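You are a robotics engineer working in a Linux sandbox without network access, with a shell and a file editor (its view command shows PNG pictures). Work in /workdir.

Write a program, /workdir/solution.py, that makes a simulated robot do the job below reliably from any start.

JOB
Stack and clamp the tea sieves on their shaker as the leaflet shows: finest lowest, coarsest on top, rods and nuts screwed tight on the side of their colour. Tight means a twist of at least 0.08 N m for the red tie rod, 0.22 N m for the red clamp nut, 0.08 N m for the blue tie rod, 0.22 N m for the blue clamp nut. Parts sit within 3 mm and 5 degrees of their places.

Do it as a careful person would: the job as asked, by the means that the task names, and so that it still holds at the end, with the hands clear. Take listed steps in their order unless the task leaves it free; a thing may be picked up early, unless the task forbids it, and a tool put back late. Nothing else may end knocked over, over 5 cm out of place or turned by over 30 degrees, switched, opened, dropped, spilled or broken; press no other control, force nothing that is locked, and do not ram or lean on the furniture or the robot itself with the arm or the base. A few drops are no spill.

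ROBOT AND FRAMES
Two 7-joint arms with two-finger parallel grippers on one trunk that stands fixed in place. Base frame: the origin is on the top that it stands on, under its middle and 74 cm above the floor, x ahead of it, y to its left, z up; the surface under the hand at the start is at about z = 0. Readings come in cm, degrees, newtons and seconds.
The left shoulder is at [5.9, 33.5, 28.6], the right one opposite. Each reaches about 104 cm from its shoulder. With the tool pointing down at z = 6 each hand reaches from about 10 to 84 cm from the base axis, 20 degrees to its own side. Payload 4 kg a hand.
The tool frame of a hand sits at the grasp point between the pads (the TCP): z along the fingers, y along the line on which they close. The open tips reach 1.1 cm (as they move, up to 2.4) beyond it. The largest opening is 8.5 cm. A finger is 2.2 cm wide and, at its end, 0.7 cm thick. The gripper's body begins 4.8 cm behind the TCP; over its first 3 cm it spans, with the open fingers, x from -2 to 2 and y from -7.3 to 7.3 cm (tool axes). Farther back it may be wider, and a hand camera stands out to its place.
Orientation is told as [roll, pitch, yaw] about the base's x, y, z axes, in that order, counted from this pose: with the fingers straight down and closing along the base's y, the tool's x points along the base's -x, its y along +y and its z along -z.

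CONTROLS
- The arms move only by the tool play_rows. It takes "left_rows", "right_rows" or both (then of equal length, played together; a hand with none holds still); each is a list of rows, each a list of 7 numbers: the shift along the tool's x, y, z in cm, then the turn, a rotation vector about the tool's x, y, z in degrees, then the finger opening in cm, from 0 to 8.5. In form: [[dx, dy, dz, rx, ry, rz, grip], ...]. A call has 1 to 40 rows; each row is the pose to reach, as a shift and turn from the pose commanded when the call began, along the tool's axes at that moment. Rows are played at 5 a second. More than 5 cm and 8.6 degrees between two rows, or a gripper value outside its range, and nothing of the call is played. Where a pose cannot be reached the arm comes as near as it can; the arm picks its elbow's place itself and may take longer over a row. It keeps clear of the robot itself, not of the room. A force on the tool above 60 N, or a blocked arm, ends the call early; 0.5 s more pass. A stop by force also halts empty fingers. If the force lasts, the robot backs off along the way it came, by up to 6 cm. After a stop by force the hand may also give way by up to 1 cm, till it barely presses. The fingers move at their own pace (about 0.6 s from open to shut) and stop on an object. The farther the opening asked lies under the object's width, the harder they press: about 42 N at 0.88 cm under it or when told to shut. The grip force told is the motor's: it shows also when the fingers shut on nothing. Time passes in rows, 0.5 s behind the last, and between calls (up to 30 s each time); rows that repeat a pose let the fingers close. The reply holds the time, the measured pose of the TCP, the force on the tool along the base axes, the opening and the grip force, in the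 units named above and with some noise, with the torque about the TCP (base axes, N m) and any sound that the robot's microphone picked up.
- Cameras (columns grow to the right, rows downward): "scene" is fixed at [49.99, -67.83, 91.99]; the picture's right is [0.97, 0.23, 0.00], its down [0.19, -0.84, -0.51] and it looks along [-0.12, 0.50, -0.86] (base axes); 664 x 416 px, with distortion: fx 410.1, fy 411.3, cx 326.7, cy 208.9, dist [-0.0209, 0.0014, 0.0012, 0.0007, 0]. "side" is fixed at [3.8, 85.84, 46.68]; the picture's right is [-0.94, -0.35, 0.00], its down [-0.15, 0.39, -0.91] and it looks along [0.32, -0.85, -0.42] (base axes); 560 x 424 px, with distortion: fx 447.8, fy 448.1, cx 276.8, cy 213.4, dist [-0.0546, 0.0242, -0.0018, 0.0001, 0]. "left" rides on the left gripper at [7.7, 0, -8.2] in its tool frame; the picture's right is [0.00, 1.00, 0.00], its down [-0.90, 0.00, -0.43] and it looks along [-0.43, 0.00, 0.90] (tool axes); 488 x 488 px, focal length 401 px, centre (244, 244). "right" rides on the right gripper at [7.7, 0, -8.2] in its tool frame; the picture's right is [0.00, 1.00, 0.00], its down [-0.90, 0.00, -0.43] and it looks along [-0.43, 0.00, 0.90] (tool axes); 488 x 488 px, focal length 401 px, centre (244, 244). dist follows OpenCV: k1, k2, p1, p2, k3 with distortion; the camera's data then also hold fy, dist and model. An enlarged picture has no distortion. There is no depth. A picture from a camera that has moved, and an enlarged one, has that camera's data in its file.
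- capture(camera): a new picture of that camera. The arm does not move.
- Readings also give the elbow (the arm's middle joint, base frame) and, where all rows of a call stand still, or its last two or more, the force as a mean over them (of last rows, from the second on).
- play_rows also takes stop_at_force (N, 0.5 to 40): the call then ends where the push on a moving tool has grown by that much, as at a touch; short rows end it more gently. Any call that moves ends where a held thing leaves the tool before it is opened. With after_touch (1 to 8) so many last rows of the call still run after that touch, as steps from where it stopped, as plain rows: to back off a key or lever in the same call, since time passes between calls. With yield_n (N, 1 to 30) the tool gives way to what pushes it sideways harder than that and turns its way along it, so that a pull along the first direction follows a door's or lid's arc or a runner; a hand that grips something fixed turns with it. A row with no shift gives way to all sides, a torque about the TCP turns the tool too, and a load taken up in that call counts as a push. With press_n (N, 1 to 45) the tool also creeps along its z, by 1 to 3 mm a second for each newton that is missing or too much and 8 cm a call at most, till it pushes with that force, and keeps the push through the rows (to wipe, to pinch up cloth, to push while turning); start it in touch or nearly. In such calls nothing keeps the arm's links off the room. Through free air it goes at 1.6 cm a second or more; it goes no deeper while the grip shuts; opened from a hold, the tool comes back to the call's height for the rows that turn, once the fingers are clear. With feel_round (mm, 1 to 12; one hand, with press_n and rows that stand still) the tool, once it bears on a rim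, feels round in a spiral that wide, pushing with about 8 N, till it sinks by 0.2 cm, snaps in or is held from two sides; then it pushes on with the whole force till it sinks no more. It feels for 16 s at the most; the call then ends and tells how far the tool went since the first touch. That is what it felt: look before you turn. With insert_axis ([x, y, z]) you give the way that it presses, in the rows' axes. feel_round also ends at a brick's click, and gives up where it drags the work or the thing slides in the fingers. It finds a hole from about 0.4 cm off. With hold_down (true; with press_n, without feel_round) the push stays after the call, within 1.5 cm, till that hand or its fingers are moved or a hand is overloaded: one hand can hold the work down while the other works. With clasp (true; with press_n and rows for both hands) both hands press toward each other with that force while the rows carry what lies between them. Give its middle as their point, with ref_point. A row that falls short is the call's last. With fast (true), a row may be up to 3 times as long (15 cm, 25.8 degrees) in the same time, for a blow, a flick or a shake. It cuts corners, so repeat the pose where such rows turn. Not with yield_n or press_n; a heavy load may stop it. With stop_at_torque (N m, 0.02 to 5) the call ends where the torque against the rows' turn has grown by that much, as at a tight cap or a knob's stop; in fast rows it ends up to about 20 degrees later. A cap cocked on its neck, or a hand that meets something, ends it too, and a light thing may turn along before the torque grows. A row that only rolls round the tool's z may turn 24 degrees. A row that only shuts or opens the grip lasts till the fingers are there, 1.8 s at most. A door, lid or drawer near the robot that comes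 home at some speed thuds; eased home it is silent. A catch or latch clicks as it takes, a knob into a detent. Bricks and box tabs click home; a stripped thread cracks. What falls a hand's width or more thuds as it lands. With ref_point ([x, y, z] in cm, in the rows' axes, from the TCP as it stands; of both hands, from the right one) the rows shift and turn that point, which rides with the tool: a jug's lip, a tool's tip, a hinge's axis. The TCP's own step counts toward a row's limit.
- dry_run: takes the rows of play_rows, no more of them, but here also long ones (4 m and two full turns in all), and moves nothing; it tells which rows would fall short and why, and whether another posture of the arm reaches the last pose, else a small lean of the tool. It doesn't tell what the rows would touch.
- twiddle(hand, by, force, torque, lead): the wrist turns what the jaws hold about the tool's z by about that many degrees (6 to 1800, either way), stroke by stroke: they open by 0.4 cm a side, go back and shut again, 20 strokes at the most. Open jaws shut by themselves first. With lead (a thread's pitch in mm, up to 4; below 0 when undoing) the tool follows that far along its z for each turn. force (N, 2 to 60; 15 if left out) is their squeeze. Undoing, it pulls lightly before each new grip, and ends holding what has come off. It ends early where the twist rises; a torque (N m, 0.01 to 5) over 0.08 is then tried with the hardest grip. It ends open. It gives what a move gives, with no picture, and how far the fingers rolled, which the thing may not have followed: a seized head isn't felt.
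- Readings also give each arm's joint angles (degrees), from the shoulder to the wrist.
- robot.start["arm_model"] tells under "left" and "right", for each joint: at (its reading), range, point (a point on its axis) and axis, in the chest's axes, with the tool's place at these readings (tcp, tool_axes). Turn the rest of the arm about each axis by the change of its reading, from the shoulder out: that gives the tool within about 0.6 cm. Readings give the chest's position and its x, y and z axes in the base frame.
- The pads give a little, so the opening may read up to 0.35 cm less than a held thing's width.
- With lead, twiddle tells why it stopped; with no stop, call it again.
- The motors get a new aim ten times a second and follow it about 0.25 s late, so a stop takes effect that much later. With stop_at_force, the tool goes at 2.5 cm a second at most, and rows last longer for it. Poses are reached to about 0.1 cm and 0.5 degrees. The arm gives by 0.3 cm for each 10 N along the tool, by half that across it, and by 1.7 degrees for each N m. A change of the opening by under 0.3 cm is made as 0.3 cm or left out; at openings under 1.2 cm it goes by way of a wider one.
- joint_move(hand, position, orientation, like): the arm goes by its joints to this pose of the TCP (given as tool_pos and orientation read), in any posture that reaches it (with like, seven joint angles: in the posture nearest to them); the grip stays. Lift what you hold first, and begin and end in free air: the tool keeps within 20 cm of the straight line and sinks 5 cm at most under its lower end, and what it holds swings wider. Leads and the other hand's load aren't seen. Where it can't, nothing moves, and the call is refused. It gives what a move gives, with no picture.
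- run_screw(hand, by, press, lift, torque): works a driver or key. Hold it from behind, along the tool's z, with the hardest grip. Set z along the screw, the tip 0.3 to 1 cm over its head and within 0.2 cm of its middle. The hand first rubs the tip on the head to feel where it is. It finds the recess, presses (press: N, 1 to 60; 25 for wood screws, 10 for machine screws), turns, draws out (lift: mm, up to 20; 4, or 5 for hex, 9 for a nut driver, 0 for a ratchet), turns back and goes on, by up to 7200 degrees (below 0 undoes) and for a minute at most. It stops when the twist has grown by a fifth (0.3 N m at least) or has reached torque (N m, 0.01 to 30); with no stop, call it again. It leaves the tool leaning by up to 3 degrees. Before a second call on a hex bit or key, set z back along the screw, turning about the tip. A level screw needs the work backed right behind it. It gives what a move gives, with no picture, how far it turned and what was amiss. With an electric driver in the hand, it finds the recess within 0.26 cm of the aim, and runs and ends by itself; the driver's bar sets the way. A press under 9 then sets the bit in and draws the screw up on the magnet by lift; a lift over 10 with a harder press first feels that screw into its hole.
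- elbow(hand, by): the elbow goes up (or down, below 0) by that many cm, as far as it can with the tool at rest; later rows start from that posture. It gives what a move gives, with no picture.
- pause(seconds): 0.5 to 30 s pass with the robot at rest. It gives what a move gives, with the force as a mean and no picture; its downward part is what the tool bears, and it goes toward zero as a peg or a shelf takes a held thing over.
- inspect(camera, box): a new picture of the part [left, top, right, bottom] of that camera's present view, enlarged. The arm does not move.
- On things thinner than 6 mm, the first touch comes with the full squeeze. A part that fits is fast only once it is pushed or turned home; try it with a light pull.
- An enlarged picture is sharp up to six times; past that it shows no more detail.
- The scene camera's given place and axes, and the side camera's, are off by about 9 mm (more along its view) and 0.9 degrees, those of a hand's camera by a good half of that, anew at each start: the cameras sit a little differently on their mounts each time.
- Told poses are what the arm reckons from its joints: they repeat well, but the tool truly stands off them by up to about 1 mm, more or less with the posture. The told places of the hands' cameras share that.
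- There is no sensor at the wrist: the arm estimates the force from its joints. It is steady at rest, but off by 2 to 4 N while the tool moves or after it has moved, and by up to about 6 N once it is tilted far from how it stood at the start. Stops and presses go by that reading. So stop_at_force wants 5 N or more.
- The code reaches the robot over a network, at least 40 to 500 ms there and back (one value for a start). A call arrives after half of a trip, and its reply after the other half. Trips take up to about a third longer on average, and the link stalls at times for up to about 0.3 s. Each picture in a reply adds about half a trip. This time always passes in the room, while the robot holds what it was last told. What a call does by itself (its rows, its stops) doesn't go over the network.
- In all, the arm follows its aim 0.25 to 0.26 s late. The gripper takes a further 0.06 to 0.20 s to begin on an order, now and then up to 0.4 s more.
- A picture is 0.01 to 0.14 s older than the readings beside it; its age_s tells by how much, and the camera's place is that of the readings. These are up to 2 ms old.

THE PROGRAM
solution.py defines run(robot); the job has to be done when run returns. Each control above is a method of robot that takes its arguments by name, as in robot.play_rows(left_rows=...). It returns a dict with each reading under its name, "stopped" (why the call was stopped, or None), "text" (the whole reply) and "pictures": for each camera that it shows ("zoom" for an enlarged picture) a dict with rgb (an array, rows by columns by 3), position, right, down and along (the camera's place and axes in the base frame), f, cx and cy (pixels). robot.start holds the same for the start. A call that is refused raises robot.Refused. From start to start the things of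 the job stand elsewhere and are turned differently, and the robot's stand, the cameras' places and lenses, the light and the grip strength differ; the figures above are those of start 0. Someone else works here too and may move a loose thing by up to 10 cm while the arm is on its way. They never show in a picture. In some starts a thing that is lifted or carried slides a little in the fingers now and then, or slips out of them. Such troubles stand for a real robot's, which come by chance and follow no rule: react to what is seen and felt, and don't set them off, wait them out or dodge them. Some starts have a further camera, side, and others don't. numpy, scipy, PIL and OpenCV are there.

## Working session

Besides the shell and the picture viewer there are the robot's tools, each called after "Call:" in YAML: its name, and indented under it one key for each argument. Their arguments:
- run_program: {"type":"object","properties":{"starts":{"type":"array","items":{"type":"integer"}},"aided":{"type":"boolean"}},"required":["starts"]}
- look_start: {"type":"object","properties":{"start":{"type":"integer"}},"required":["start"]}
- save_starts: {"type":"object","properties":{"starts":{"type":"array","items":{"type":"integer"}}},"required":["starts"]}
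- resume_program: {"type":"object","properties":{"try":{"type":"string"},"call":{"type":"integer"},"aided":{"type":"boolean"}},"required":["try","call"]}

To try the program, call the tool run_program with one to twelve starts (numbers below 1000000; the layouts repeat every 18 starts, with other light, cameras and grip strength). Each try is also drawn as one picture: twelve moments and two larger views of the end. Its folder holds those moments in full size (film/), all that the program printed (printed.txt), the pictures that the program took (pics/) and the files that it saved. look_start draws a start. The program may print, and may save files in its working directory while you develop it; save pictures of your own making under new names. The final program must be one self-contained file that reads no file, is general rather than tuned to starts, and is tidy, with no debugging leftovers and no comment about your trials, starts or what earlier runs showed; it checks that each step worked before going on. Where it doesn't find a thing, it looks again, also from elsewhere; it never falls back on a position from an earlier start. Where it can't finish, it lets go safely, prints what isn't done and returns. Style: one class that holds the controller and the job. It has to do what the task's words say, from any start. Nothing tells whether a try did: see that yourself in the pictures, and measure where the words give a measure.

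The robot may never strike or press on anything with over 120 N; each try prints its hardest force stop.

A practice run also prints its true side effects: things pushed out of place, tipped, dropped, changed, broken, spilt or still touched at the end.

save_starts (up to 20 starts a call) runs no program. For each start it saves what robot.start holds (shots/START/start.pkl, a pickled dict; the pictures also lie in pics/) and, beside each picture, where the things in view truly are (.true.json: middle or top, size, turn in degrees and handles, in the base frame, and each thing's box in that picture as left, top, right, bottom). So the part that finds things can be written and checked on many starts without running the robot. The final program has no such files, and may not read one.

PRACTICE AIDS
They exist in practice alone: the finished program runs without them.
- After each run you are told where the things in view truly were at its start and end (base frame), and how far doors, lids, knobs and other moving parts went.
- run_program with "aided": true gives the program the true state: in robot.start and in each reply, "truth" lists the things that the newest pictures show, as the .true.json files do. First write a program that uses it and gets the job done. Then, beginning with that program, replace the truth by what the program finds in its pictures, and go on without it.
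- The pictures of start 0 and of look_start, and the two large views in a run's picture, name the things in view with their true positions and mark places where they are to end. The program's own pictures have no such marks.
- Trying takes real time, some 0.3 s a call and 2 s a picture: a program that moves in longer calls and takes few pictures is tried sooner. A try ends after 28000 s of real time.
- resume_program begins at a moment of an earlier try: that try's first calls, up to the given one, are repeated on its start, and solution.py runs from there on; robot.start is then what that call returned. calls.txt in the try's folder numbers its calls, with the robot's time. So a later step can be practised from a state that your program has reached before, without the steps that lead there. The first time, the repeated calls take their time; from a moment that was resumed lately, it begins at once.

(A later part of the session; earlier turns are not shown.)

```bash
cd /workdir && cat src/50_fit.py
```

```text
    # ------------------------------------------------------------------ pictures and outlines

    def make_view(self, hand, picture, gap):
        """A picture with the pose of the hand that took it."""
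        left, _, right = np.linalg.svd(np.array([picture[k] for k in ("right", "down", "along")]).T
                                       @ EYE_AXES.T)
        rot = left @ right
        lens = np.array([[picture["f"], 0, picture["cx"] - 0.5],
                         [0, picture["f"], picture["cy"] - 0.5], [0, 0, 1]])
        view = Bag(hand=hand, rgb=np.asarray(picture["rgb"], np.float32), lens=lens, gap=gap,
                   tool_rot=rot, tool_pos=np.array(picture["position"], float) - rot @ EYE)
        return self.mounted(view, self.mount[hand])

    def mounted(self, view, mount):
        """Sets a view's camera pose from the shift and turn of the camera on its mount."""
        view.eye = view.tool_pos + view.tool_rot @ (EYE + mount[:3])
        view.axes = view.tool_rot @ self.turn(mount[3:]) @ EYE_AXES
        return view

    @staticmethod
    def project(view, points):
        rays = (points - view.eye) @ (view.axes @ view.lens.T)
        return rays[..., :2] / np.maximum(rays[..., 2:], 0.5)

    @staticmethod
    def cast(view, pixels, height):
        """Where the rays through these pixels meet a level plane."""
        rays = np.c_[pixels, np.ones(len(pixels))] @ (view.axes @ np.linalg.inv(view.lens)).T
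        return view.eye + rays * ((height - view.eye[2]) / rays[:, 2:])

    @staticmethod
    def read(image, pixels):
        """The image's values at pixels given as an array [.., n, 2]."""
        grid = pixels.reshape(-1, pixels.shape[-2], 2).astype(np.float32)
        values = [cv2.remap(image, grid[i:i + 30000], None, cv2.INTER_LINEAR)
                  for i in range(0, len(grid), 30000)]
        return np.concatenate(values).reshape(pixels.shape[:-1] + image.shape[2:])

    def in_sight(self, view, points, border=3):
        """Which points fall inside the picture and are not behind the fingers."""
        pixels = self.project(view, points)
        size = np.array(view.rgb.shape[1::-1])
        seen = np.all((pixels > border) & (pixels < size - 1 - border), axis=-1)
        eye = (view.eye - view.tool_pos) @ view.tool_rot
        rays = (points - view.eye) @ view.tool_rot + 1e-9
        half, tip = view.gap / 2 - 0.08, self.finger_reach(view.gap) + 0.08
        for wide, thick, end in ((1.2, 0.9, tip), (1.2, 1.6, tip - 0.5), (2.1, 3.6, tip - 3.8)):
            for side in (-1, 1):
                a = (np.array([-wide, side * half, -6.0]) - eye) / rays
                b = (np.array([wide, side * (half + thick), end]) - eye) / rays
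                enter, leave = np.minimum(a, b).max(-1), np.maximum(a, b).min(-1)
                seen &= ~((enter < leave) & (enter < 1) & (leave > 0))
        return seen

    def solid(self, kind, points):
        """Which points, in a part's own frame, lie inside its material."""
        x, y, z = np.moveaxis(points, -1, 0)
        if kind in SLABS:
            long, wide, thick, holes = SLABS[kind]
            inside = (abs(x) < long - .02) & (abs(y) < wide - .02) & (z > .02) & (z < thick - .02)
            for place, radius in holes:
                inside &= np.hypot(x - place, y) > radius + .02
            return inside
        if kind not in self.sections:
            grid = np.zeros((2000, 500), np.uint8)
            corners = np.round(np.array(SECTIONS[kind]) * 100 + (0, 50)).astype(np.int32)
            self.sections[kind] = cv2.erode(cv2.fillPoly(grid, [corners], 1), np.ones((5, 5))) > 0
        return self.sections[kind][np.clip(z * 100 + 50.5, 0, 1999).astype(int),
                                   np.minimum(np.hypot(x, y) * 100 + 0.5, 499).astype(int)]

    def outline(self, view, kind, pos, rot):
        """Points and tangents, in the part's frame, of the edges that a view shows of a part."""
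        eye = (view.eye - pos) @ rot
        rings, lines = [], []
        if kind in SLABS:
            long, wide, thick, holes = SLABS[kind]
            rings = [((place, 0, thick), radius) for place, radius in holes]
            corners = np.array([(long, wide), (-long, wide), (-long, -wide), (long, -wide)])
            lines = [(np.r_[corners[i - 1], z], np.r_[corners[i], z])
                     for i in range(4) for z in (0, thick)]
        else:
            section = SECTIONS[kind]
            rings = [((0, 0, z), radius) for radius, z in section if radius > 0]
            for (radius, z), (next_radius, next_z) in zip(section, section[1:]):
                if radius == next_radius and z > next_z + 0.5 and np.hypot(*eye[:2]) > radius + 2:
                    spread = np.degrees(np.arccos(radius / np.hypot(*eye[:2])))
                    for flank in radius * self.toward(self.bearing(eye) + np.r_[-spread, spread]):
                        lines.append((flank + z * UP, flank + next_z * UP))
        points, tangents = [], []
        for middle, radius in rings:
            angles = np.linspace(0, 360, int(24 + 14 * radius), endpoint=False)
            points.append(middle + radius * self.toward(angles))
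            tangents.append(self.toward(angles + 90))
        for start, end in lines:
            length = np.linalg.norm(end - start)
            points.append(np.linspace(start, end, int(3 + length / 0.35))[1:-1])
            tangents.append(np.tile((end - start) / length, (len(points[-1]), 1)))
        points, tangents = np.concatenate(points), np.concatenate(tangents)
        rays = (eye - points) / np.linalg.norm(eye - points, axis=1, keepdims=True)
        steps = np.linspace(0.2, 4.3 if kind == "rod" else 2.2, 40)[:, None, None] ** 2
        seen = ~self.solid(kind, points + steps * rays).any(0)
        seen &= self.in_sight(view, pos + points @ rot.T)
        return points[seen], tangents[seen]

    def draw(self, view, edges, pos, rot):
        """The pixels of a part's edge points and the edges' normals there."""
        points, tangents = edges
        pixels = self.project(view, pos + points @ rot.T)
        along = self.project(view, pos + (points + 0.01 * tangents) @ rot.T) - pixels
        along /= np.linalg.norm(along, axis=1, keepdims=True) + 1e-12
        return pixels, along[:, ::-1] * (1, -1)

    @staticmethod
    def edge_field(rgb, blur):
        """Each pixel's edge direction, as cosine and sine of twice its angle, fading where flat."""
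        shade = cv2.GaussianBlur(np.log(rgb + 25), (0, 0), blur)
        dx = cv2.Sobel(shade, cv2.CV_32F, 1, 0, scale=blur / 8)
        dy = cv2.Sobel(shade, cv2.CV_32F, 0, 1, scale=blur / 8)
        xx, yy, xy = (dx * dx).sum(2), (dy * dy).sum(2), (dx * dy).sum(2)
        near = cv2.GaussianBlur(xx + yy, (0, 0), 2 * blur)
        return np.dstack([xx - yy, 2 * xy]) / (0.5 * (xx + yy + near) + 0.035 ** 2)[..., None]

    def slide(self, view, kind, pos, rot, span, plane):
        """Shifts a pose in a plane, by up to span, to where its outline meets most edges."""
        edges = self.outline(view, kind, pos, rot)
        if len(edges[0]) < 12:
            return 0.0, pos
        points = pos + edges[0] @ rot.T
        scale = view.lens[0, 0] / max((points.mean(0) - view.eye) @ view.axes[:, 2], 1.0)
        step = max(1, round(span * scale / 22))
        fields = vars(view).setdefault("fields", {})
        if step not in fields:
            fields[step] = self.edge_field(view.rgb, max(1.0, 0.8 * step))
        _, normals = self.draw(view, edges, pos, rot)
        count = int(span * scale / step + 1)
        shifts = step / scale * np.mgrid[-count:count + 1, -count:count + 1].reshape(2, -1).T @ plane
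        wanted = np.c_[normals[:, 0] ** 2 - normals[:, 1] ** 2, 2 * normals.prod(1)]
        found = self.read(fields[step], self.project(view, shifts[:, None] + points))
        match = found.reshape(len(shifts), -1) @ wanted.ravel() / len(points)
        return match.max(), pos + shifts[match.argmax()]

    def trace(self, view, pixels, normals, reach):
        """For each pixel the distance along its normal to the likeliest edge, and its strength."""
        if not hasattr(view, "shade"):
            view.shade = cv2.GaussianBlur(np.sqrt(view.rgb + 10), (0, 0), 0.9)
        steps = np.arange(-np.ceil(reach) - 2, np.ceil(reach) + 2.1, 0.5)
        across = pixels[:, None] + steps[:, None] * normals[:, None]
        along = (normals[:, ::-1] * (1, -1))[:, None]
        profile = sum(self.read(view.shade, across + k * along) for k in (-1.5, 0, 1.5)) / 3
        slope = np.linalg.norm(ndimage.gaussian_filter1d(profile, 1.2, axis=1, order=1), axis=2) * 2
        before, here, after = slope[:, 2:-4], slope[:, 3:-3], slope[:, 4:-2]
        steps = steps[3:-3]
        merit = here / (here + 0.25) * np.exp(-0.7 * (steps / reach) ** 2)
        merit *= (here >= before) & (here > after)
        pick = np.arange(len(pixels)), merit.argmax(1)
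        bend = np.minimum(before[pick] - 2 * here[pick] + after[pick], -1e-6)
        offsets = steps[pick[1]] + 0.25 * np.clip((before[pick] - after[pick]) / bend, -1, 1)
        return offsets, here[pick] * (merit[pick] > 0)

    def refine(self, view, kind, pos, rot, slack, about=None):
        """Pulls an outline onto the picture's edges.

        slack is how far the pose may stray from its first value (or from the place `about`): along
        x, y and z and round them. Returns the pose and the share of the outline that is borne out.
        """
        edges = self.outline(view, kind, pos, rot)
        if len(edges[0]) < 12:
            return Bag(pos=pos, rot=rot, share=0.0, size=0)
        pivot = edges[0].mean(0) * UP
        first_rot, first = rot, (pos if about is None else about) + rot @ pivot
        scale = view.lens[0, 0] / max((first - view.eye) @ view.axes[:, 2], 1.0)
        grain = max(0.7, 0.015 * scale)

        def posed(change):
            turned = self.turn(change[3:]) @ first_rot
            return first + change[:3] - turned @ pivot, turned

        change = np.r_[pos + rot @ pivot - first, 0, 0, 0]
        stiffness = np.diag(1.0 / np.square(slack))
        for reach in grain * np.array([5, 4, 3, 3, 2, 2]):
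            edges = self.outline(view, kind, *posed(change))
            if len(edges[0]) < 12:
                return Bag(pos=pos, rot=rot, share=0.0, size=0)
            pixels, normals = self.draw(view, edges, *posed(change))
            offsets, strength = self.trace(view, pixels, normals, reach)
            slopes = np.array([((self.draw(view, edges, *posed(change + nudge))[0] - pixels)
                                * normals).sum(1) for nudge in np.eye(6) * 0.01]).T * 100
            trust = strength ** 2 / (strength ** 2 + 0.1 ** 2)
            step = np.zeros(6)
            for _ in range(4):
                misses = offsets - slopes @ step
                weights = trust / (1 + (misses / (0.35 * reach)) ** 2) / (3 * grain) ** 2
                step = np.linalg.solve(slopes.T * weights @ slopes + stiffness,
                                       slopes.T @ (weights * offsets) - stiffness @ change)
            change += step
        pos, rot = posed(change)
        return Bag(pos=pos, rot=rot, share=np.mean(trust * (abs(misses) < 1.2 * grain)), size=len(trust))

    def fits(self, view, kind, guesses, span, slack, keep):
        """The poses of a part that the most promising of several guessed poses lead to."""
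        plane = LEVEL[np.argsort(slack[:3])[1:]]
        starts = [(*self.slide(view, kind, pos, rot, span, plane), pos, rot) for pos, rot in guesses]
        for _, shifted, pos, rot in sorted(starts, key=lambda start: -start[0])[:keep]:
            yield self.refine(view, kind, shifted, rot, slack, about=pos)

    def fit(self, view, kind, guesses, span, slack, keep=3):
        return max(self.fits(view, kind, guesses, span, slack, keep), key=lambda found: found.share)

    @staticmethod
    def shrunk(view, factor):
        """A coarser copy of a view."""
        side = int(len(view.rgb) * np.clip(factor, 0.1, 1))
        lens = view.lens.copy()
        lens[:2] = (lens[:2] + (0, 0, 0.5)) * side / len(view.rgb) - (0, 0, 0.5)
        return Bag(rgb=cv2.resize(view.rgb, (side, side), interpolation=cv2.INTER_AREA), lens=lens,
                   **{key: vars(view)[key] for key in ("gap", "tool_pos", "tool_rot", "eye", "axes")})

    def fit_roughly(self, view, kind, guesses, span, slack=(4, 4, 2, 20, 20, 20)):
        """The best pose that very rough guesses lead to, on ever finer copies of the view."""
        scale = view.lens[0, 0] / np.linalg.norm(guesses[0][0] - view.eye)
        fineness = 7 if kind in LONG else 20 / KINDS[kind].radius
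        for keep, kept in ((16, 6), (6, 3), (3, 1)):
            found = sorted(self.fits(self.shrunk(view, fineness / scale), kind, guesses, span, slack, keep),
                           key=lambda pose: -pose.share * pose.size ** 0.4)
            guesses, span, fineness = [(pose.pos, pose.rot) for pose in found[:kept]], 0.2, 2.2 * fineness
        return found[0]

    def solve_mount(self, views, middle, angle, mount):
        """The camera's mount and the shaker's place that best explain the colour marks seen."""
        sightings = []
        for view in views:
            for side in (1, -1):
                stud = middle + side * STUD_REACH * self.toward(angle)
                found = self.fit(view, "mark", [(stud, LEVEL)], 1.6, (5, 5, 1, .01, .01, .01))
                edges = self.outline(view, "mark", found.pos, LEVEL)
                if found.share > 0.6 and len(edges[0]) > 30:
                    pixels, normals = self.draw(view, edges, found.pos, LEVEL)
                    offsets, _ = self.trace(view, pixels, normals, 1.5)
                    sightings.append((view, side, pixels + offsets[:, None] * normals))

        def misses(values):
            result = [values[:6] * 0.02]
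            for view, side, pixels in sightings:
                stud = np.r_[values[6:8], PLATE_Z] + side * STUD_REACH * self.toward(values[8])
                rim = self.cast(self.mounted(view, values[:6]), pixels, PLATE_Z)
                result.append(np.linalg.norm(rim - stud, axis=1) - values[9])
            return np.concatenate(result)

        best = least_squares(misses, np.r_[mount, middle[:2], angle, MARK_RADIUS],
                             loss="soft_l1", f_scale=0.05)
        best = least_squares(misses, best.x, loss="cauchy", f_scale=0.04)
        agreeing = np.sum(abs(best.fun[6:]) < 0.08) / 47
        return Bag(mount=best.x[:6], middle=np.r_[best.x[6:8], PLATE_Z], angle=best.x[8],
                   marks=agreeing, spread=np.median(abs(best.fun)))

    @staticmethod
    def finger_reach(gap):
        """How far the finger tips stand beyond the TCP at an opening."""
        return 2.4 - 5.715 + np.sqrt(5.715 ** 2 - (gap / 2 - 0.55) ** 2)
```

```bash
cd /workdir && cat src/60_find.py; cat dev/build.sh dev/sum.py dev/lv.py
```

```text
    # ------------------------------------------------------------------ finding things

    @staticmethod
    def tint(rgb):
        """Colours as complex numbers: the angle is the hue and the length the saturation."""
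        return rgb @ np.exp(2j * np.pi * np.arange(3) / 3) / (rgb.max(-1) + 12)

    def coloured(self, tint, colour, faint=0.2, full=0.35):
        """How well tints match a colour, from 0 to 1."""
        hue, spread = HUES[colour]
        stray = self.wrap(np.angle(tint, deg=True) - hue) / spread
        return self.ramp(abs(tint), faint, full) * np.exp(-0.5 * stray ** 2)

    @staticmethod
    def bare_table(view):
        """Which pixels of a view show the green table top."""
        if not hasattr(view, "table"):
            red, green, blue = cv2.split(np.log(cv2.GaussianBlur(view.rgb, (0, 0), 1.2) + 8))
            greenness = green - 0.4 * red - 0.6 * blue
            likely = (green > red + 0.1) & (green > blue) & (green < blue + 0.4)
            usual = np.median(greenness[likely]) if likely.any() else 1.0
            view.table = np.float32((greenness > 0.5 * usual) & (greenness < 1.9 * usual)
                                    & (green > red + 0.02) & (green > blue - 0.08))
        return view.table

    def flatten(self, view, ground, height):
        """A view redrawn to scale on a level plane at a height, as far as it lies over a block."""
        middle = self.cast(view, [np.array(view.rgb.shape[1::-1]) / 2], height)[0]
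        distance = np.linalg.norm(middle - view.eye)
        extent = np.hypot(ground.long, ground.wide) + ground.radius + 9
        low = np.maximum(middle[:2] - 0.85 * distance, np.array(ground[:2]) - extent)
        high = np.minimum(middle[:2] + 0.85 * distance, np.array(ground[:2]) + extent)
        if min(high - low) < 4 or view.eye[2] < height + 5 or distance > 120:
            return None
        to_rays = np.c_[LEVEL[:, :2] / PLAN_SCALE, np.r_[low, height] - view.eye]
        blur = max(0.2, 0.4 * view.lens[0, 0] / distance / PLAN_SCALE)
        rgb = cv2.warpPerspective(
            cv2.GaussianBlur(view.rgb, (0, 0), blur), view.lens @ view.axes.T @ to_rays,
            tuple(int(side) for side in (high - low) * PLAN_SCALE),
            flags=cv2.INTER_LINEAR | cv2.WARP_INVERSE_MAP)
        return Bag(rgb=rgb, low=low, edges=self.edge_field(rgb, 0.9))

    @staticmethod
    def rings(plan, radius):
        """For each pixel of a plan, how well a circle of this radius round it lies on edges."""
        reach = int(radius * PLAN_SCALE) + 3
        y, x = np.mgrid[-reach:reach + 1, -reach:reach + 1]
        band = np.exp(-0.5 * ((np.hypot(x, y) - radius * PLAN_SCALE) / 0.7) ** 2)
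        band, twice = band / band.sum(), 2 * np.arctan2(y, x)
        return (cv2.filter2D(plan.edges[..., 0], -1, band * np.cos(twice))
                + cv2.filter2D(plan.edges[..., 1], -1, band * np.sin(twice)))

    @staticmethod
    def peaks(plan, scores, least, height):
        """The places of a plan's best local maxima, given at a height."""
        scores = np.float32(scores)
        rows, columns = np.nonzero((scores == cv2.dilate(scores, np.ones((17, 17)))) & (scores > least))
        best = np.argsort(-scores[rows, columns])[:14]
        return [np.r_[plan.low + np.r_[columns[i], rows[i]] / PLAN_SCALE, height] for i in best]

    def find_shaker(self, views):
        """The shaker's middle and the direction of its red stud: a ring between two colour marks."""
        best = Bag(score=0.1, middle=None, angle=None)
        angles = np.arange(0.0, 360.0, 2.0)
        marks = STUD_REACH * self.toward(angles)[:, None] + 1.25 * self.toward(angles[::12])
        for view in views:
            plan = self.flatten(view, TABLE, PLATE_Z + 0.5)
            scores = np.minimum(self.rings(plan, 4.3), self.rings(plan, 3.7))
            for middle in self.peaks(plan, scores, 0.25, PLATE_Z):
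                tints = self.tint(self.read(view.rgb, self.project(view, middle + marks)))
                score = (self.coloured(tints, "red", 0.05, 0.3).mean(1)
                         * np.roll(self.coloured(tints, "blue", 0.05, 0.3).mean(1), len(angles) // 2))
                if score.max() > best.score:
                    best = Bag(score=score.max(), middle=middle, angle=angles[score.argmax()])
        return best.middle, best.angle

    @staticmethod
    def map_cells(height):
        cells = np.moveaxis(np.indices(MAP_SHAPE), 0, -1) * CELL + MAP_CORNER
        return np.dstack([cells, np.full(MAP_SHAPE, height)])

    def table_map(self, views, height):
        """The cells of the map through which, at a height, some view sees the bare table."""
        cells = self.map_cells(height)
        green = np.max([self.read(self.bare_table(view), self.project(view, cells))
                        for view in views], axis=0) > 0.5
        return ndimage.binary_propagation(CELL * ndimage.distance_transform_edt(green) > 4, mask=green)

    def find_board(self, views):
        """The peg board's pose: a slab of its size with the bare table round it."""
        long, wide, thick, _ = SLABS["board"]
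        bare = np.float32(self.table_map(views, thick))
        cells = self.map_cells(0.0)
        patch = np.moveaxis(np.indices((65, 65)) - 32, 0, -1) * CELL
        away = self.beside(cells, [self.shaker])[..., 0] > wide - 1
        guesses = []
        for angle in range(0, 180, 3):
            edge = self.beside(patch, [Block(0, 0, angle, long, wide, 0, 0)])[..., 0]
            outside, inside = (edge > 0.2) & (edge < 1.7), (edge < 0) * np.exp(edge / 2)
            scores = cv2.filter2D(bare, -1, outside / outside.sum() - inside / inside.sum()) * away
            guesses.append((scores.max(), angle, cells.reshape(-1, 3)[scores.argmax()]))
        score, angle, pos = max(guesses)
        if score < 0.55:
            return None
        rot = self.turn(angle * UP)
        view = max(views, key=lambda view: len(self.outline(view, "board", pos, rot)[0]))
        return self.fit(view, "board", [(pos, rot)], 0.5, (.5, .5, .02, .01, .01, 3))

    def map_clutter(self, known, least):
        """Notes each cell's distance from all that is not bare table, not known and not smaller."""
        strange = ~self.bare
        strange[strange] = self.beside(self.map_cells(0.0)[strange], known).min(-1) > 2.5
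        cores = CELL * ndimage.distance_transform_edt(strange) > least
        self.rooms = CELL * (ndimage.distance_transform_edt(~cores)
                             - ndimage.distance_transform_edt(cores)) - least

    def room(self, points):
        """The level distance of points from the clutter and from the table's edges."""
        cells = np.clip(np.round((points[..., :2] - MAP_CORNER) / CELL), 0, np.subtract(MAP_SHAPE, 1))
        return self.rooms[cells[..., 0].astype(int), cells[..., 1].astype(int)]

    def suspects(self, view, kind, ground):
        """Poses at which a view hints at a part of this kind lying on a block."""
        base = ground.top + (COLLAR if kind == "washer" and ground is self.board else 0)
        radius, height = KINDS[kind].ring
        plan = self.flatten(view, ground, base + height)
        if plan is None:
            return []
        if kind in ("rod", "nut"):
            cells = np.dstack(np.indices(plan.rgb.shape[:2])[::-1]) / PLAN_SCALE + plan.low
            sleeves = self.project(view, np.dstack([cells, np.full(cells.shape[:2], base + 12)]))
            places, tints = [], self.tint(plan.rgb)
            for colour in ("red", "blue"):
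                paint = self.coloured(tints, colour, 0.12, 0.27)
                scores = cv2.GaussianBlur(paint, (0, 0), 0.65 * radius * PLAN_SCALE)
                if kind == "rod":
                    sleeve = self.read(self.coloured(self.tint(view.rgb), colour), sleeves)
                    scores = np.sqrt(scores * cv2.GaussianBlur(sleeve, (0, 0), 0.5 * PLAN_SCALE))
                places += self.peaks(plan, scores - cv2.blur(paint, (65, 65)), 0.25, base)
        else:
            places = self.peaks(plan, self.rings(plan, radius), 0.3, base)
        places = [place for place in places if self.beside(place, [ground])[0] < 0]
        if kind != "bar":
            return [(place, LEVEL) for place in places]
        holes, angles, poses = self.rings(plan, 0.5), np.arange(0.0, 360.0), []
        for place in places:
            ends = ((place + STUD_REACH * self.toward(angles))[:, :2] - plan.low) * PLAN_SCALE
            scores = self.read(holes, ends).reshape(2, -1).sum(0)
            if scores.max() > 0.5:
                poses.append((place, self.turn(angles[scores.argmax()] * UP)))
        return poses

    def circle(self, pose, radius, height):
        """Points of a circle round a part's axis."""
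        return pose.pos + (radius * self.toward(np.arange(0.0, 360.0, 10.0)) + height * UP) @ pose.rot.T

    def exposed(self, view, kind, pose):
        """The share of a part's telltale ring that nothing fixed hides from a view."""
        ring = self.circle(pose, *KINDS[kind].ring)[::3]
        rays = ring + np.linspace(0.05, 0.9, 25)[:, None, None] ** 2 * (view.eye - ring)
        clear = self.clearance(rays, self.fixtures()).min((0, 2)) > 0
        return np.mean(clear & self.in_sight(view, ring))

    def resemblance(self, view, kind, pose):
        """How well the colours at a pose suit a part of this kind, for each colour that it comes in."""
        def zone(radius, height):
            points = self.circle(pose, radius, height)
            seen = self.in_sight(view, points)
            rgb = self.read(view.rgb, self.project(view, points[seen] if seen.any() else points))
            tints = self.tint(rgb)
            return np.median(tints.real) + 1j * np.median(tints.imag), rgb.mean(1) + 5

        if kind in ("sieve", "lid"):
            rim, (inside, shine) = zone(3.69, 2.5)[0], zone(2.2, 1.0)
            knob = self.ramp(np.median(zone(0.4, 2.7)[1]) / np.percentile(shine, 75), 0.8, 0.55)
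            steel = self.ramp(abs(inside), 0.55, 0.4)
            if kind == "lid":
                return {"steel": steel * knob}
            painted = self.ramp(abs(rim - inside), 0.07, 0.17)
            scores = {colour: steel * painted * self.coloured(rim, colour, 0.08, 0.2)
                      for colour in HUES if colour != "brass"}
            return {**scores, "steel": (steel - max(scores.values())) * (1 - 0.7 * knob)}
        if kind == "rod":
            sleeve, foot = zone(0.6, 13.0)[0], zone(1.0, 2.5)[0]
            return {colour: self.coloured(sleeve, colour) * self.coloured(foot, colour, 0.1, 0.25)
                    for colour in ("red", "blue")}
        if kind == "nut":
            top, shine = zone(1.15, 1.6)
            hole = min(zone(radius, 1.6)[1].min() for radius in (0.1, 0.4, 0.7)) / np.median(shine)
            return {colour: self.coloured(top, colour, 0.12, 0.25) * self.ramp(hole, 0.9, 0.4)
                    for colour in ("red", "blue")}
        if kind == "washer":
            top, shine = zone(0.9, 0.4)
            return {"brass": max(self.coloured(top, "brass"), self.ramp(np.median(shine), 215, 245))}
        if kind == "buffer":
            top, shine = zone(0.82, 1.2)
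            dark = np.median(shine) / np.percentile(zone(2.2, 0.0)[1], 75)
            return {"black": self.ramp(abs(top), 0.28, 0.15) * self.ramp(dark, 1.15, 0.85)}
        return {"steel": self.ramp(abs(zone(1.45, 1.2)[0]), 0.55, 0.4)}

    def spot(self, view, kinds):
        """Everything in a view that may be a loose part of these kinds, with a score up to 1."""
        sightings = []
        for ground in self.grounds():
            for kind in kinds:
                for pos, rot in self.suspects(view, kind, ground):
                    pose, credit = Bag(pos=pos, rot=rot), 1.0
                    if ground is TABLE:
                        around = self.project(view, self.circle(pose, KINDS[kind].radius + 1.2, 0.5))
                        credit = self.ramp(self.read(self.bare_table(view), around).mean(), 0.1, 0.3)
                        credit *= self.room(pos) > 0
                    elif ground is not self.board:
                        axes = [self.axis(HANDS[0], side) for side in (-1, 0, 1)]
                        credit = self.apart(axes, pos).min() > 2.3 + 0.7 * (ground is self.shaker)
                    if (self.clearance(pos + 0.6 * UP, self.fixtures()).min() < 0
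                            or credit * max(self.resemblance(view, kind, pose).values()) < 0.1
                            or self.exposed(view, kind, pose) < 0.55):
                        continue
                    pose = self.fit(view, kind, [(pos, rot)], 0.5, (1, 1, .2, 1, 1, 3 if kind == "bar" else .01))
                    credit *= self.ramp(pose.share, *((0.0, 0.5) if kind == "nut" else (0.25, 0.65)))
                    sightings += [Bag(kind=kind, colour=colour, score=credit * score, ground=ground.top,
                                      pos=pose.pos, rot=pose.rot)
                                  for colour, score in self.resemblance(view, kind, pose).items()
                                  if credit * score > 0.1]
        return sightings

    def take_stock(self, views):
        """Renews what is known of the loose parts, as far as these views show the table."""
        def same(a, b):
            return (a.kind, a.colour) == (b.kind, b.colour) and self.apart(a.pos, b.pos) < 1.5

        def witnesses(thing):
            return sum(self.exposed(view, thing.kind, thing) == 1
                       and self.apart(thing.pos, view.eye) < view.eye[2] - thing.pos[2]
                       and self.in_sight(view, thing.pos + KINDS[thing.kind].waist * UP)
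                       for view in views)

        kinds = sorted({part.kind for part in self.loose()})
        sightings = [sighting for view in views for sighting in self.spot(view, kinds)]
        things = []
        for best in sorted(sightings, key=lambda sighting: -sighting.score):
            if not any(same(best, thing) for thing in things):
                scores = [other.score for other in sightings if same(best, other)]
                thing = Bag(**vars(best))
                thing.score = sum(scores) / (max(len(scores), witnesses(best)) + 0.2)
                things.append(thing)
        self.things = things + [old for old in self.things if old.kind in kinds and not witnesses(old)
                                and not any(same(old, new) and new.score > old.score for new in things)]
        self.assign()

    def assign(self):
        """Gives each loose part the sighting that suits it best; one place serves one part only."""
        def overlap(weaker, stronger):
            reach = max(KINDS[weaker.kind].radius, KINDS[stronger.kind].radius) + 0.3
            return self.apart(weaker.pos, stronger.pos) < (reach if weaker.score < 0.6 else 1.5)

        parts, places = self.loose(), []
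        scores, choices = np.zeros((len(parts), len(self.things) + len(parts))), {}
        for thing in sorted(self.things, key=lambda thing: -thing.score):
            place = next((i for i, other in enumerate(places) if overlap(thing, other)), len(places))
            if place == len(places):
                places.append(thing)
            for row, part in enumerate(parts):
                if ((part.kind, part.colour) == (thing.kind, thing.colour) and thing.score > 0.2
                        and (row, place) not in choices):
                    choices[row, place] = thing
                    moved = self.apart(part.seen.pos, thing.pos) if part.seen else np.inf
                    scores[row, place] = thing.score + 0.1 * np.exp(-moved / 15)
        for row, place in zip(*linear_sum_assignment(-scores)):
            parts[row].seen = choices.get((row, place))

    # ------------------------------------------------------------------ what is known of the table

    def loose(self):
        return [part for part in self.parts if not part.placed and part is not self.load]

    def axis(self, hand, side):
        """The shaker's middle (side 0) or one of its studs, as this hand has measured it."""
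        middle, angle = self.plate[hand]
        return middle + side * STUD_REACH * self.toward(angle)

    def seat(self, hand, part):
        """The pose at which a part is to rest, as far as it has been screwed on."""
        sunk = min(part.turned, 2250) / 360 * PITCH / 10
        return Bag(pos=np.r_[self.axis(hand, part.side)[:2], part.rest - sunk],
                   rot=self.turn(self.plate[hand][1] * UP))

    @staticmethod
    def middle(kind, pose):
        return pose.pos + KINDS[kind].height / 2 * pose.rot[:, 2]

    @staticmethod
    def underside(kind, pose):
        """The height of a part's lowest point."""
        if kind in SLABS:
            return pose.pos[2] - abs(pose.rot[2, :2]) @ SLABS[kind][:2]
        return pose.pos[2] + min(height * pose.rot[2, 2] - radius * np.hypot(*pose.rot[:2, 2])
                                 for radius, height in SECTIONS[kind])

    def bulk(self, kind, pose):
        """A part as blocks."""
        size, slant = KINDS[kind], np.hypot(*pose.rot[:2, 2])
        if kind in TIERS and self.tilt(pose.rot) < 8:
            return [Block(*pose.pos[:2], 0, 0, 0, radius, pose.pos[2] + height)
                    for radius, height in TIERS[kind]]
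        middle = self.middle(kind, pose)
        top = middle[2] + size.height / 2 * abs(pose.rot[2, 2]) + size.radius * slant
        if kind == "bar":
            return [Block(*middle[:2], self.bearing(pose.rot[:, 0]), *SLABS["bar"][:2], 0, top)]
        return [Block(*middle[:2], self.bearing(pose.rot[:, 2]), size.height / 2 * slant, 0, size.radius, top)]

    def ground_under(self, part, pose):
        """The height of the surface under the middle of a part at a pose."""
        middle, blocks = self.middle(part.kind, pose), self.fixtures()
        return max([0.0] + [block.top for block, distance in zip(blocks, self.beside(middle, blocks))
                            if distance < 0 and block.top < middle[2]])

    def note(self, part, pose):
        """Records where a part lies, in place of any other sighting there."""
        self.forget(pose.pos)
        part.seen = Bag(kind=part.kind, colour=part.colour, score=1.0, pos=pose.pos, rot=pose.rot,
                        ground=self.ground_under(part, pose))
        self.things.append(part.seen)
        self.assign()

    def forget(self, place, within=1.5):
        """Drops the sightings at a place."""
        self.things = [thing for thing in self.things if self.apart(thing.pos, place) > within]
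        self.assign()

    def grounds(self):
        """The surfaces on which a loose part may lie."""
        tops = [self.bulk(part.kind, part.seen)[0] for part in self.parts
                if part.placed and part.kind == "bar"]
        return [block for block in (TABLE, self.board, self.shaker) if block] + tops

    def fixtures(self):
        """The robot's own mounts, the shaker, the board and the parts that are in place."""
        blocks = TRUNK + [Block(*self.shoulder[hand][:2], 0, 0, 0, 6.2, 99) for hand in HANDS]
        blocks += [block for block in (self.board, self.shaker) if block]
        return blocks + [block for part in self.parts if part.placed
                         for block in self.bulk(part.kind, part.seen)]

    def obstacles(self, but=None):
        """Every known thing as blocks, leaving out one loose part."""
        return self.fixtures() + self.pegs + [
            block for part in self.loose() if part.seen and part is not but
            for block in self.bulk(part.kind, part.seen)]

    def learn_table(self, views):
        """Finds the board, the loose parts and the clutter in the views of a survey."""
        board = self.find_board(views)
        if board:
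            long, wide, thick, _ = SLABS["board"]
            self.board = Block(*board.pos[:2], self.bearing(board.rot[:, 0]), long, wide, 0, thick)
            self.pegs = [Block(*peg[:2], 0, 0, 0, 0.4, thick + 1.2)
                         for peg in board.pos + PEGS @ board.rot.T]
        self.bare |= self.table_map(views, 0.0)
        self.map_clutter(self.fixtures(), 5.0)
        self.take_stock(views)
        self.map_clutter(self.obstacles(), 1.0)
#!/bin/bash
cd /workdir
cat src/*.py > solution.py
if [ "$1" != final ]; then
echo "TRACED='solve_mount plan_grasp measure grasp measure_tip seated screw set_aside search put_on twist_borne plan_set_down note strange_spots fit_roughly'.split()" >> solution.py
cat dev/tail.py $1 >> solution.py; fi
python3 -c "exec(open('solution.py').read())"
import sys,glob,re
for d in sorted(glob.glob('/workdir/runs/%s_start*'%sys.argv[1]),key=lambda d:int(d.split('start')[1])):
    L=open(d+'/log.txt').read().split('\n'); print('##',d.split('/')[-1], [l for l in L if l.startswith(('The sie','Not done','Stopped'))], L[-2].strip())
    tw=[]; last=None; n=0
    for l in L:
        if ' twiddle ' in l and '*' in l:
            tw.append(l.split()[4][0]+re.search(r"rolled': (-?\d+)",l).group(1)+('T' if 'torque asked' in l else 'S'+re.search(r'about ([0-9.]+)',l).group(1) if 'too hard' in l else '?' if re.search(r'q7 \S+ \w',l) else ''))
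        if ' screw ' in l: tw.append('|')
        if '=====' in l:
            name=l.split('=====')[1].split('call')[0].strip()
            if name==last: print('   again:',name,l.split()[0],'call',l.split()[-1])
            last=name
        if re.search(r'Setback|RAISED|Traceback|set_aside|search|seated.*False|put_on -> False|grasp.*-> False|press_n|sank|thud|crack| ! ',l) and 'plan_grasp' not in l: print('   ',last,':',l.strip()[:170])
    print('   ',' '.join(tw))
exec(open('/workdir/dev/off.py').read())
def loadviews(run):
    out=[]
    with open(run+'/views.pkl','rb') as f:
        while True:
            try: out.append(pickle.load(f))
            except EOFError: break
    return out
def getview(s,P,n):
    p=dict(P[n]); p['rgb']=cv2.imdecode(p['rgb'],1); s.mount[p['hand']]=p['mount']; s.plate.update(p['plate'])
    v=s.make_view(p['hand'],p,p['gap']); v.n=n; return v
class Unpk(pickle.Unpickler):
    def persistent_load(s, p): return globals()[p[0]](*p[1])
def loadstate(run,call):
    s=blank(); vars(s).update(Unpk(open('%s/state_%d.pkl'%(run,call),'rb')).load()); return s
if __name__=='__main__' and len(sys.argv)>2 and sys.argv[0].endswith('lv.py'):
    P=loadviews(sys.argv[1]); ns=[int(a) for a in sys.argv[2:]]
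    sheet([(str(n)+' '+P[n]['tag'],cv2.imdecode(P[n]['rgb'],1)) for n in ns],min(len(ns),3),488 if len(ns)<7 else 400)
```

Call:
run_program:
  starts: [7,16,3]
  aided: true

```text
start 7: the program ran to its end; ended at 746 s after 331 calls; force stops 0; side effects: none; picture: runs/021_start7/film.png
truly, at the start (base frame, cm): steel receiver pan middle [50.1, 23.6, 1.3], turned 68.0 degrees; purple test sieve middle [17.1, 32.4, 1.3], turned -5.0 degrees; blue test sieve middle [18.7, 17.3, 1.3], turned 82.0 degrees; green test sieve middle [47.8, 74.5, 1.3], turned -137.0 degrees; yellow test sieve middle [22.9, 53.5, 1.3], turned -74.0 degrees; orange test sieve middle [38.1, 46.9, 1.3], turned 179.0 degrees; red test sieve middle [10.2, 66.4, 1.3], turned -73.0 degrees; sieve lid middle [56.4, 53.6, 1.4], turned -51.0 degrees; clamp bar middle [54.1, -3.4, 0.6], turned -4.0 degrees; rubber buffer middle [12.0, 8.2, 0.6], turned 160.0 degrees; brass washer middle [26.7, 6.2, 2.0], turned -88.0 degrees; rubber buffer middle [41.7, 8.2, 0.6], turned -178.0 degrees; brass washer middle [27.0, 0.2, 2.0], turned -88.0 degrees; red tie rod middle [34.2, -5.5, 10.1], turned -88.0 degrees; blue tie rod middle [34.5, -11.5, 10.1], turned -88.0 degrees; red clamp nut middle [49.5, -15.8, 0.8], turned -133.0 degrees
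truly, at the end (base frame, cm): steel receiver pan middle [50.1, 23.6, 1.3], turned 68.0 degrees; purple test sieve middle [17.1, 32.4, 1.3], turned -5.0 degrees; blue test sieve middle [18.7, 17.3, 1.3], turned 82.0 degrees; green test sieve middle [47.8, 74.5, 1.3], turned -137.0 degrees; yellow test sieve middle [22.9, 53.5, 1.3], turned -74.0 degrees; orange test sieve middle [38.2, 46.9, 1.3], turned 179.0 degrees; red test sieve middle [10.2, 66.4, 1.3], turned -73.0 degrees; sieve lid middle [56.4, 53.6, 1.4], turned -51.0 degrees; clamp bar middle [54.1, -3.4, 0.6], turned -4.0 degrees; rubber buffer middle [12.0, 8.2, 0.6], turned 160.0 degrees; brass washer middle [26.7, 6.2, 2.0], turned -88.0 degrees; rubber buffer middle [41.7, 8.2, 0.6], turned -178.0 degrees; brass washer middle [27.0, 0.2, 2.0], turned -88.0 degrees; red tie rod middle [37.2, 38.7, 4.3], turned 3.0 degrees; blue tie rod middle [34.5, -11.5, 10.1], turned -88.0 degrees; red clamp nut middle [49.5, -15.8, 0.8], turned -133.0 degrees

start 16: the program ran to its end; ended at 3435 s after 1205 calls; force stops 0; side effects: none; picture: runs/021_start16/film.png
truly, at the start (base frame, cm): steel receiver pan middle [51.6, -4.9, 1.3], turned 3.0 degrees; purple test sieve middle [60.8, 41.1, 1.3], turned 164.0 degrees; blue test sieve middle [35.1, 24.6, 1.3], turned 171.0 degrees; green test sieve middle [30.2, 50.0, 1.3], turned 77.0 degrees; yellow test sieve middle [19.4, 35.2, 1.3], turned -26.0 degrees; orange test sieve middle [46.5, 23.4, 1.3], turned 140.0 degrees; red test sieve middle [19.0, 53.3, 1.3], turned 16.0 degrees; sieve lid middle [44.0, 38.3, 1.4], turned -72.0 degrees; clamp bar middle [44.3, -40.2, 0.6], turned 1.0 degrees; rubber buffer middle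 [41.4, -20.9, 0.6], turned 124.0 degrees; brass washer middle [26.2, -11.3, 2.0], turned -90.0 degrees; rubber buffer middle [40.7, -12.7, 0.6], turned -175.0 degrees; brass washer middle [26.2, -17.3, 2.0], turned -90.0 degrees; red tie rod middle [33.1, -23.3, 10.1], turned -90.0 degrees; blue tie rod middle [33.1, -29.3, 10.1], turned -90.0 degrees; red clamp nut middle [49.0, 7.0, 0.8], turned 80.0 degrees
truly, at the end (base frame, cm): steel receiver pan middle [34.5, 5.0, 6.3], turned -110.0 degrees; purple test sieve middle [34.5, 5.0, 8.1], turned 24.0 degrees; blue test sieve middle [34.5, 4.9, 10.0], turned 169.0 degrees; green test sieve middle [34.5, 5.0, 11.9], turned -23.0 degrees; yellow test sieve middle [34.5, 4.9, 13.8], turned -80.0 degrees; orange test sieve middle [34.5, 5.0, 15.7], turned 110.0 degrees; red test sieve middle [34.4, 5.0, 17.6], turned -68.0 degrees; sieve lid middle [34.5, 5.0, 19.6], turned -93.0 degrees; clamp bar middle [34.6, 5.0, 19.9], turned 90.0 degrees; rubber buffer middle [41.4, -20.9, 0.6], turned 124.0 degrees; brass washer middle [26.2, -11.3, 2.0], turned -90.0 degrees; rubber buffer middle [31.4, 4.2, 19.9], turned -161.0 degrees; brass washer middle [26.2, -17.3, 2.0], turned -90.0 degrees; red tie rod middle [34.5, 12.0, 14.2], turned -53.0 degrees; blue tie rod middle [34.5, -2.0, 14.2], turned -52.0 degrees; red clamp nut middle [49.0, 7.0, 0.8], turned 80.0 degrees

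start 3: the program ran to its end; ended at 3429 s after 1308 calls; force stops 0; side effects: none; picture: runs/021_start3/film.png
truly, at the start (base frame, cm): steel receiver pan middle [55.7, 12.7, 1.3], turned -21.0 degrees; purple test sieve middle [35.0, 26.6, 1.3], turned -21.0 degrees; blue test sieve middle [15.1, 3.9, 1.3], turned 165.0 degrees; green test sieve middle [42.4, 42.3, 1.3], turned -121.0 degrees; yellow test sieve middle [21.8, 26.8, 1.3], turned 64.0 degrees; orange test sieve middle [33.1, 12.6, 1.3], turned 77.0 degrees; red test sieve middle [24.5, 39.1, 1.3], turned -107.0 degrees; sieve lid middle [53.7, 29.2, 1.4], turned 62.0 degrees; clamp bar middle [48.8, -7.1, 0.6], turned -103.0 degrees; rubber buffer middle [22.6, -5.2, 0.6], turned 117.0 degrees; brass washer middle [28.9, -21.2, 2.0], turned -85.0 degrees; rubber buffer middle [13.0, -7.9, 0.6], turned -150.0 degrees; brass washer middle [29.5, -27.2, 2.0], turned -85.0 degrees; red tie rod middle [37.0, -32.5, 10.1], turned -85.0 degrees; blue tie rod middle [37.6, -38.5, 10.1], turned -85.0 degrees; red clamp nut middle [19.6, -37.5, 0.8], turned 46.0 degrees
truly, at the end (base frame, cm): steel receiver pan middle [34.5, -5.0, 6.3], turned -163.0 degrees; purple test sieve middle [34.5, -5.0, 8.1], turned -89.0 degrees; blue test sieve middle [34.5, -5.0, 10.0], turned 135.0 degrees; green test sieve middle [34.5, -4.9, 11.9], turned -159.0 degrees; yellow test sieve middle [34.4, -4.9, 13.8], turned 19.0 degrees; orange test sieve middle [34.4, -5.0, 15.7], turned 29.0 degrees; red test sieve middle [34.5, -5.0, 17.6], turned -157.0 degrees; sieve lid middle [34.5, -4.9, 19.6], turned 45.0 degrees; clamp bar middle [34.5, -4.9, 19.9], turned -90.0 degrees;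 rubber buffer middle [34.5, 2.1, 21.1], turned 117.0 degrees; brass washer middle [28.9, -21.2, 2.0], turned -85.0 degrees; rubber buffer middle [34.5, -12.0, 21.1], turned -137.0 degrees; brass washer middle [28.2, -7.5, 4.6], turned -97.0 degrees; red tie rod middle [34.5, 2.0, 14.2], turned -152.0 degrees; blue tie rod middle [34.5, -12.0, 14.2], turned -139.0 degrees; red clamp nut middle [19.6, -37.5, 0.8], turned 46.0 degrees
```

```bash
cd /workdir; cut -c1-210 runs/021_start7/log.txt | grep -v "^ *[0-9]* *measure\|fit_roughly" | sed -n 8,50p; tail -4 runs/021_start7/log.txt | cut -c1-200
```

```text
   178 plan_grasp red tie rod -> <hand=left heading=306.00 pitch=0 rot=h-54 t0.1 cost=0.16 gap=2.57>
   196 grasp red tie rod <hand=left heading=306.00 pitch=0 rot=h-54 t0.1 cost=0.16 gap=2.57> -> True
   196 DROP
   200 !! 83 play_rows the red tie rod has left the fingers None [([35.65, 27.8, 21.06], 4.52)] None
   200 put_on RAISED the red tie rod has left the fingers
Setback: the red tie rod has left the fingers
   200 ===== red tie rod call 83
   204 TRUTH [([37.2, 38.7, 4.3], 107)]
   204 stock [23] red_tie_rod:None
   204 strange_spots view#23 red tie rod -> ([37.14 41.48  1.2 ])
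   214 stock [25] red_tie_rod:None
   214 strange_spots view#25 red tie rod -> ([36.59 31.53  6.2 ],[37.65 40.17  1.2 ])
   231 stock [29] red_tie_rod:None
   231 strange_spots view#29 red tie rod -> ([36.96 31.56  6.2 ],[37.93 41.27  1.2 ])
   245 stock [33] red_tie_rod:None
   245 strange_spots view#33 red tie rod -> ()
   253 stock [34] red_tie_rod:None
   253 strange_spots view#34 red tie rod -> ([37.   32.26  6.2 ])
   263 stock [36] red_tie_rod:None
   263 strange_spots view#36 red tie rod -> ([36.82 41.24  1.2 ],[36.64 30.63  6.2 ])
   276 stock [40] red_tie_rod:None
   276 strange_spots view#40 red tie rod -> ([36.81 41.44  1.2 ],[66.65 44.46  1.2 ])
   291 stock [42] red_tie_rod:None
   291 strange_spots view#42 red tie rod -> ()
   299 stock [43] red_tie_rod:None
   299 strange_spots view#43 red tie rod -> ([ 72.05 -23.28   1.2 ])
   307 stock [44] red_tie_rod:None
   307 strange_spots view#44 red tie rod -> ([ 73.98 -36.88   1.2 ],[ 71.71 -22.52   1.2 ])
   314 stock [45] red_tie_rod:None
   314 strange_spots view#45 red tie rod -> ()
   314 stock [33, 34, 36, 40, 42, 43, 44, 45] red_tie_rod:None
   338 stock [46] red_tie_rod:None
   338 strange_spots view#46 red tie rod -> ([37.14 41.42  1.2 ])
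   348 stock [48] red_tie_rod:None
   348 strange_spots view#48 red tie rod -> ([36.59 31.56  6.2 ],[37.66 40.26  1.2 ])
   364 stock [52] red_tie_rod:None
   364 strange_spots view#52 red tie rod -> ([36.98 31.54  6.2 ],[37.91 41.33  1.2 ],[69.28 59.99  1.2 ])
   378 stock [56] red_tie_rod:None
   378 strange_spots view#56 red tie rod -> ()
   385 stock [57] red_tie_rod:None
   385 strange_spots view#57 red tie rod -> ([37.05 31.66  6.2 ])
   392 stock [58] red_tie_rod:None
   392 strange_spots view#58 red tie rod -> ([36.78 31.74  6.2 ],[37.52 41.41  1.2 ])
LookupError: the red tie rod is nowhere to be seen
Stopped: the red tie rod is nowhere to be seen
Not done: red tie rod, blue tie rod, receiver pan, purple sieve, blue sieve, green sieve, yellow sieve, orange sieve, red sieve, lid, clamp bar, buffer of the red rod, buffer of the blue rod, washer o
   746 end; calls 331 pictures 121
```

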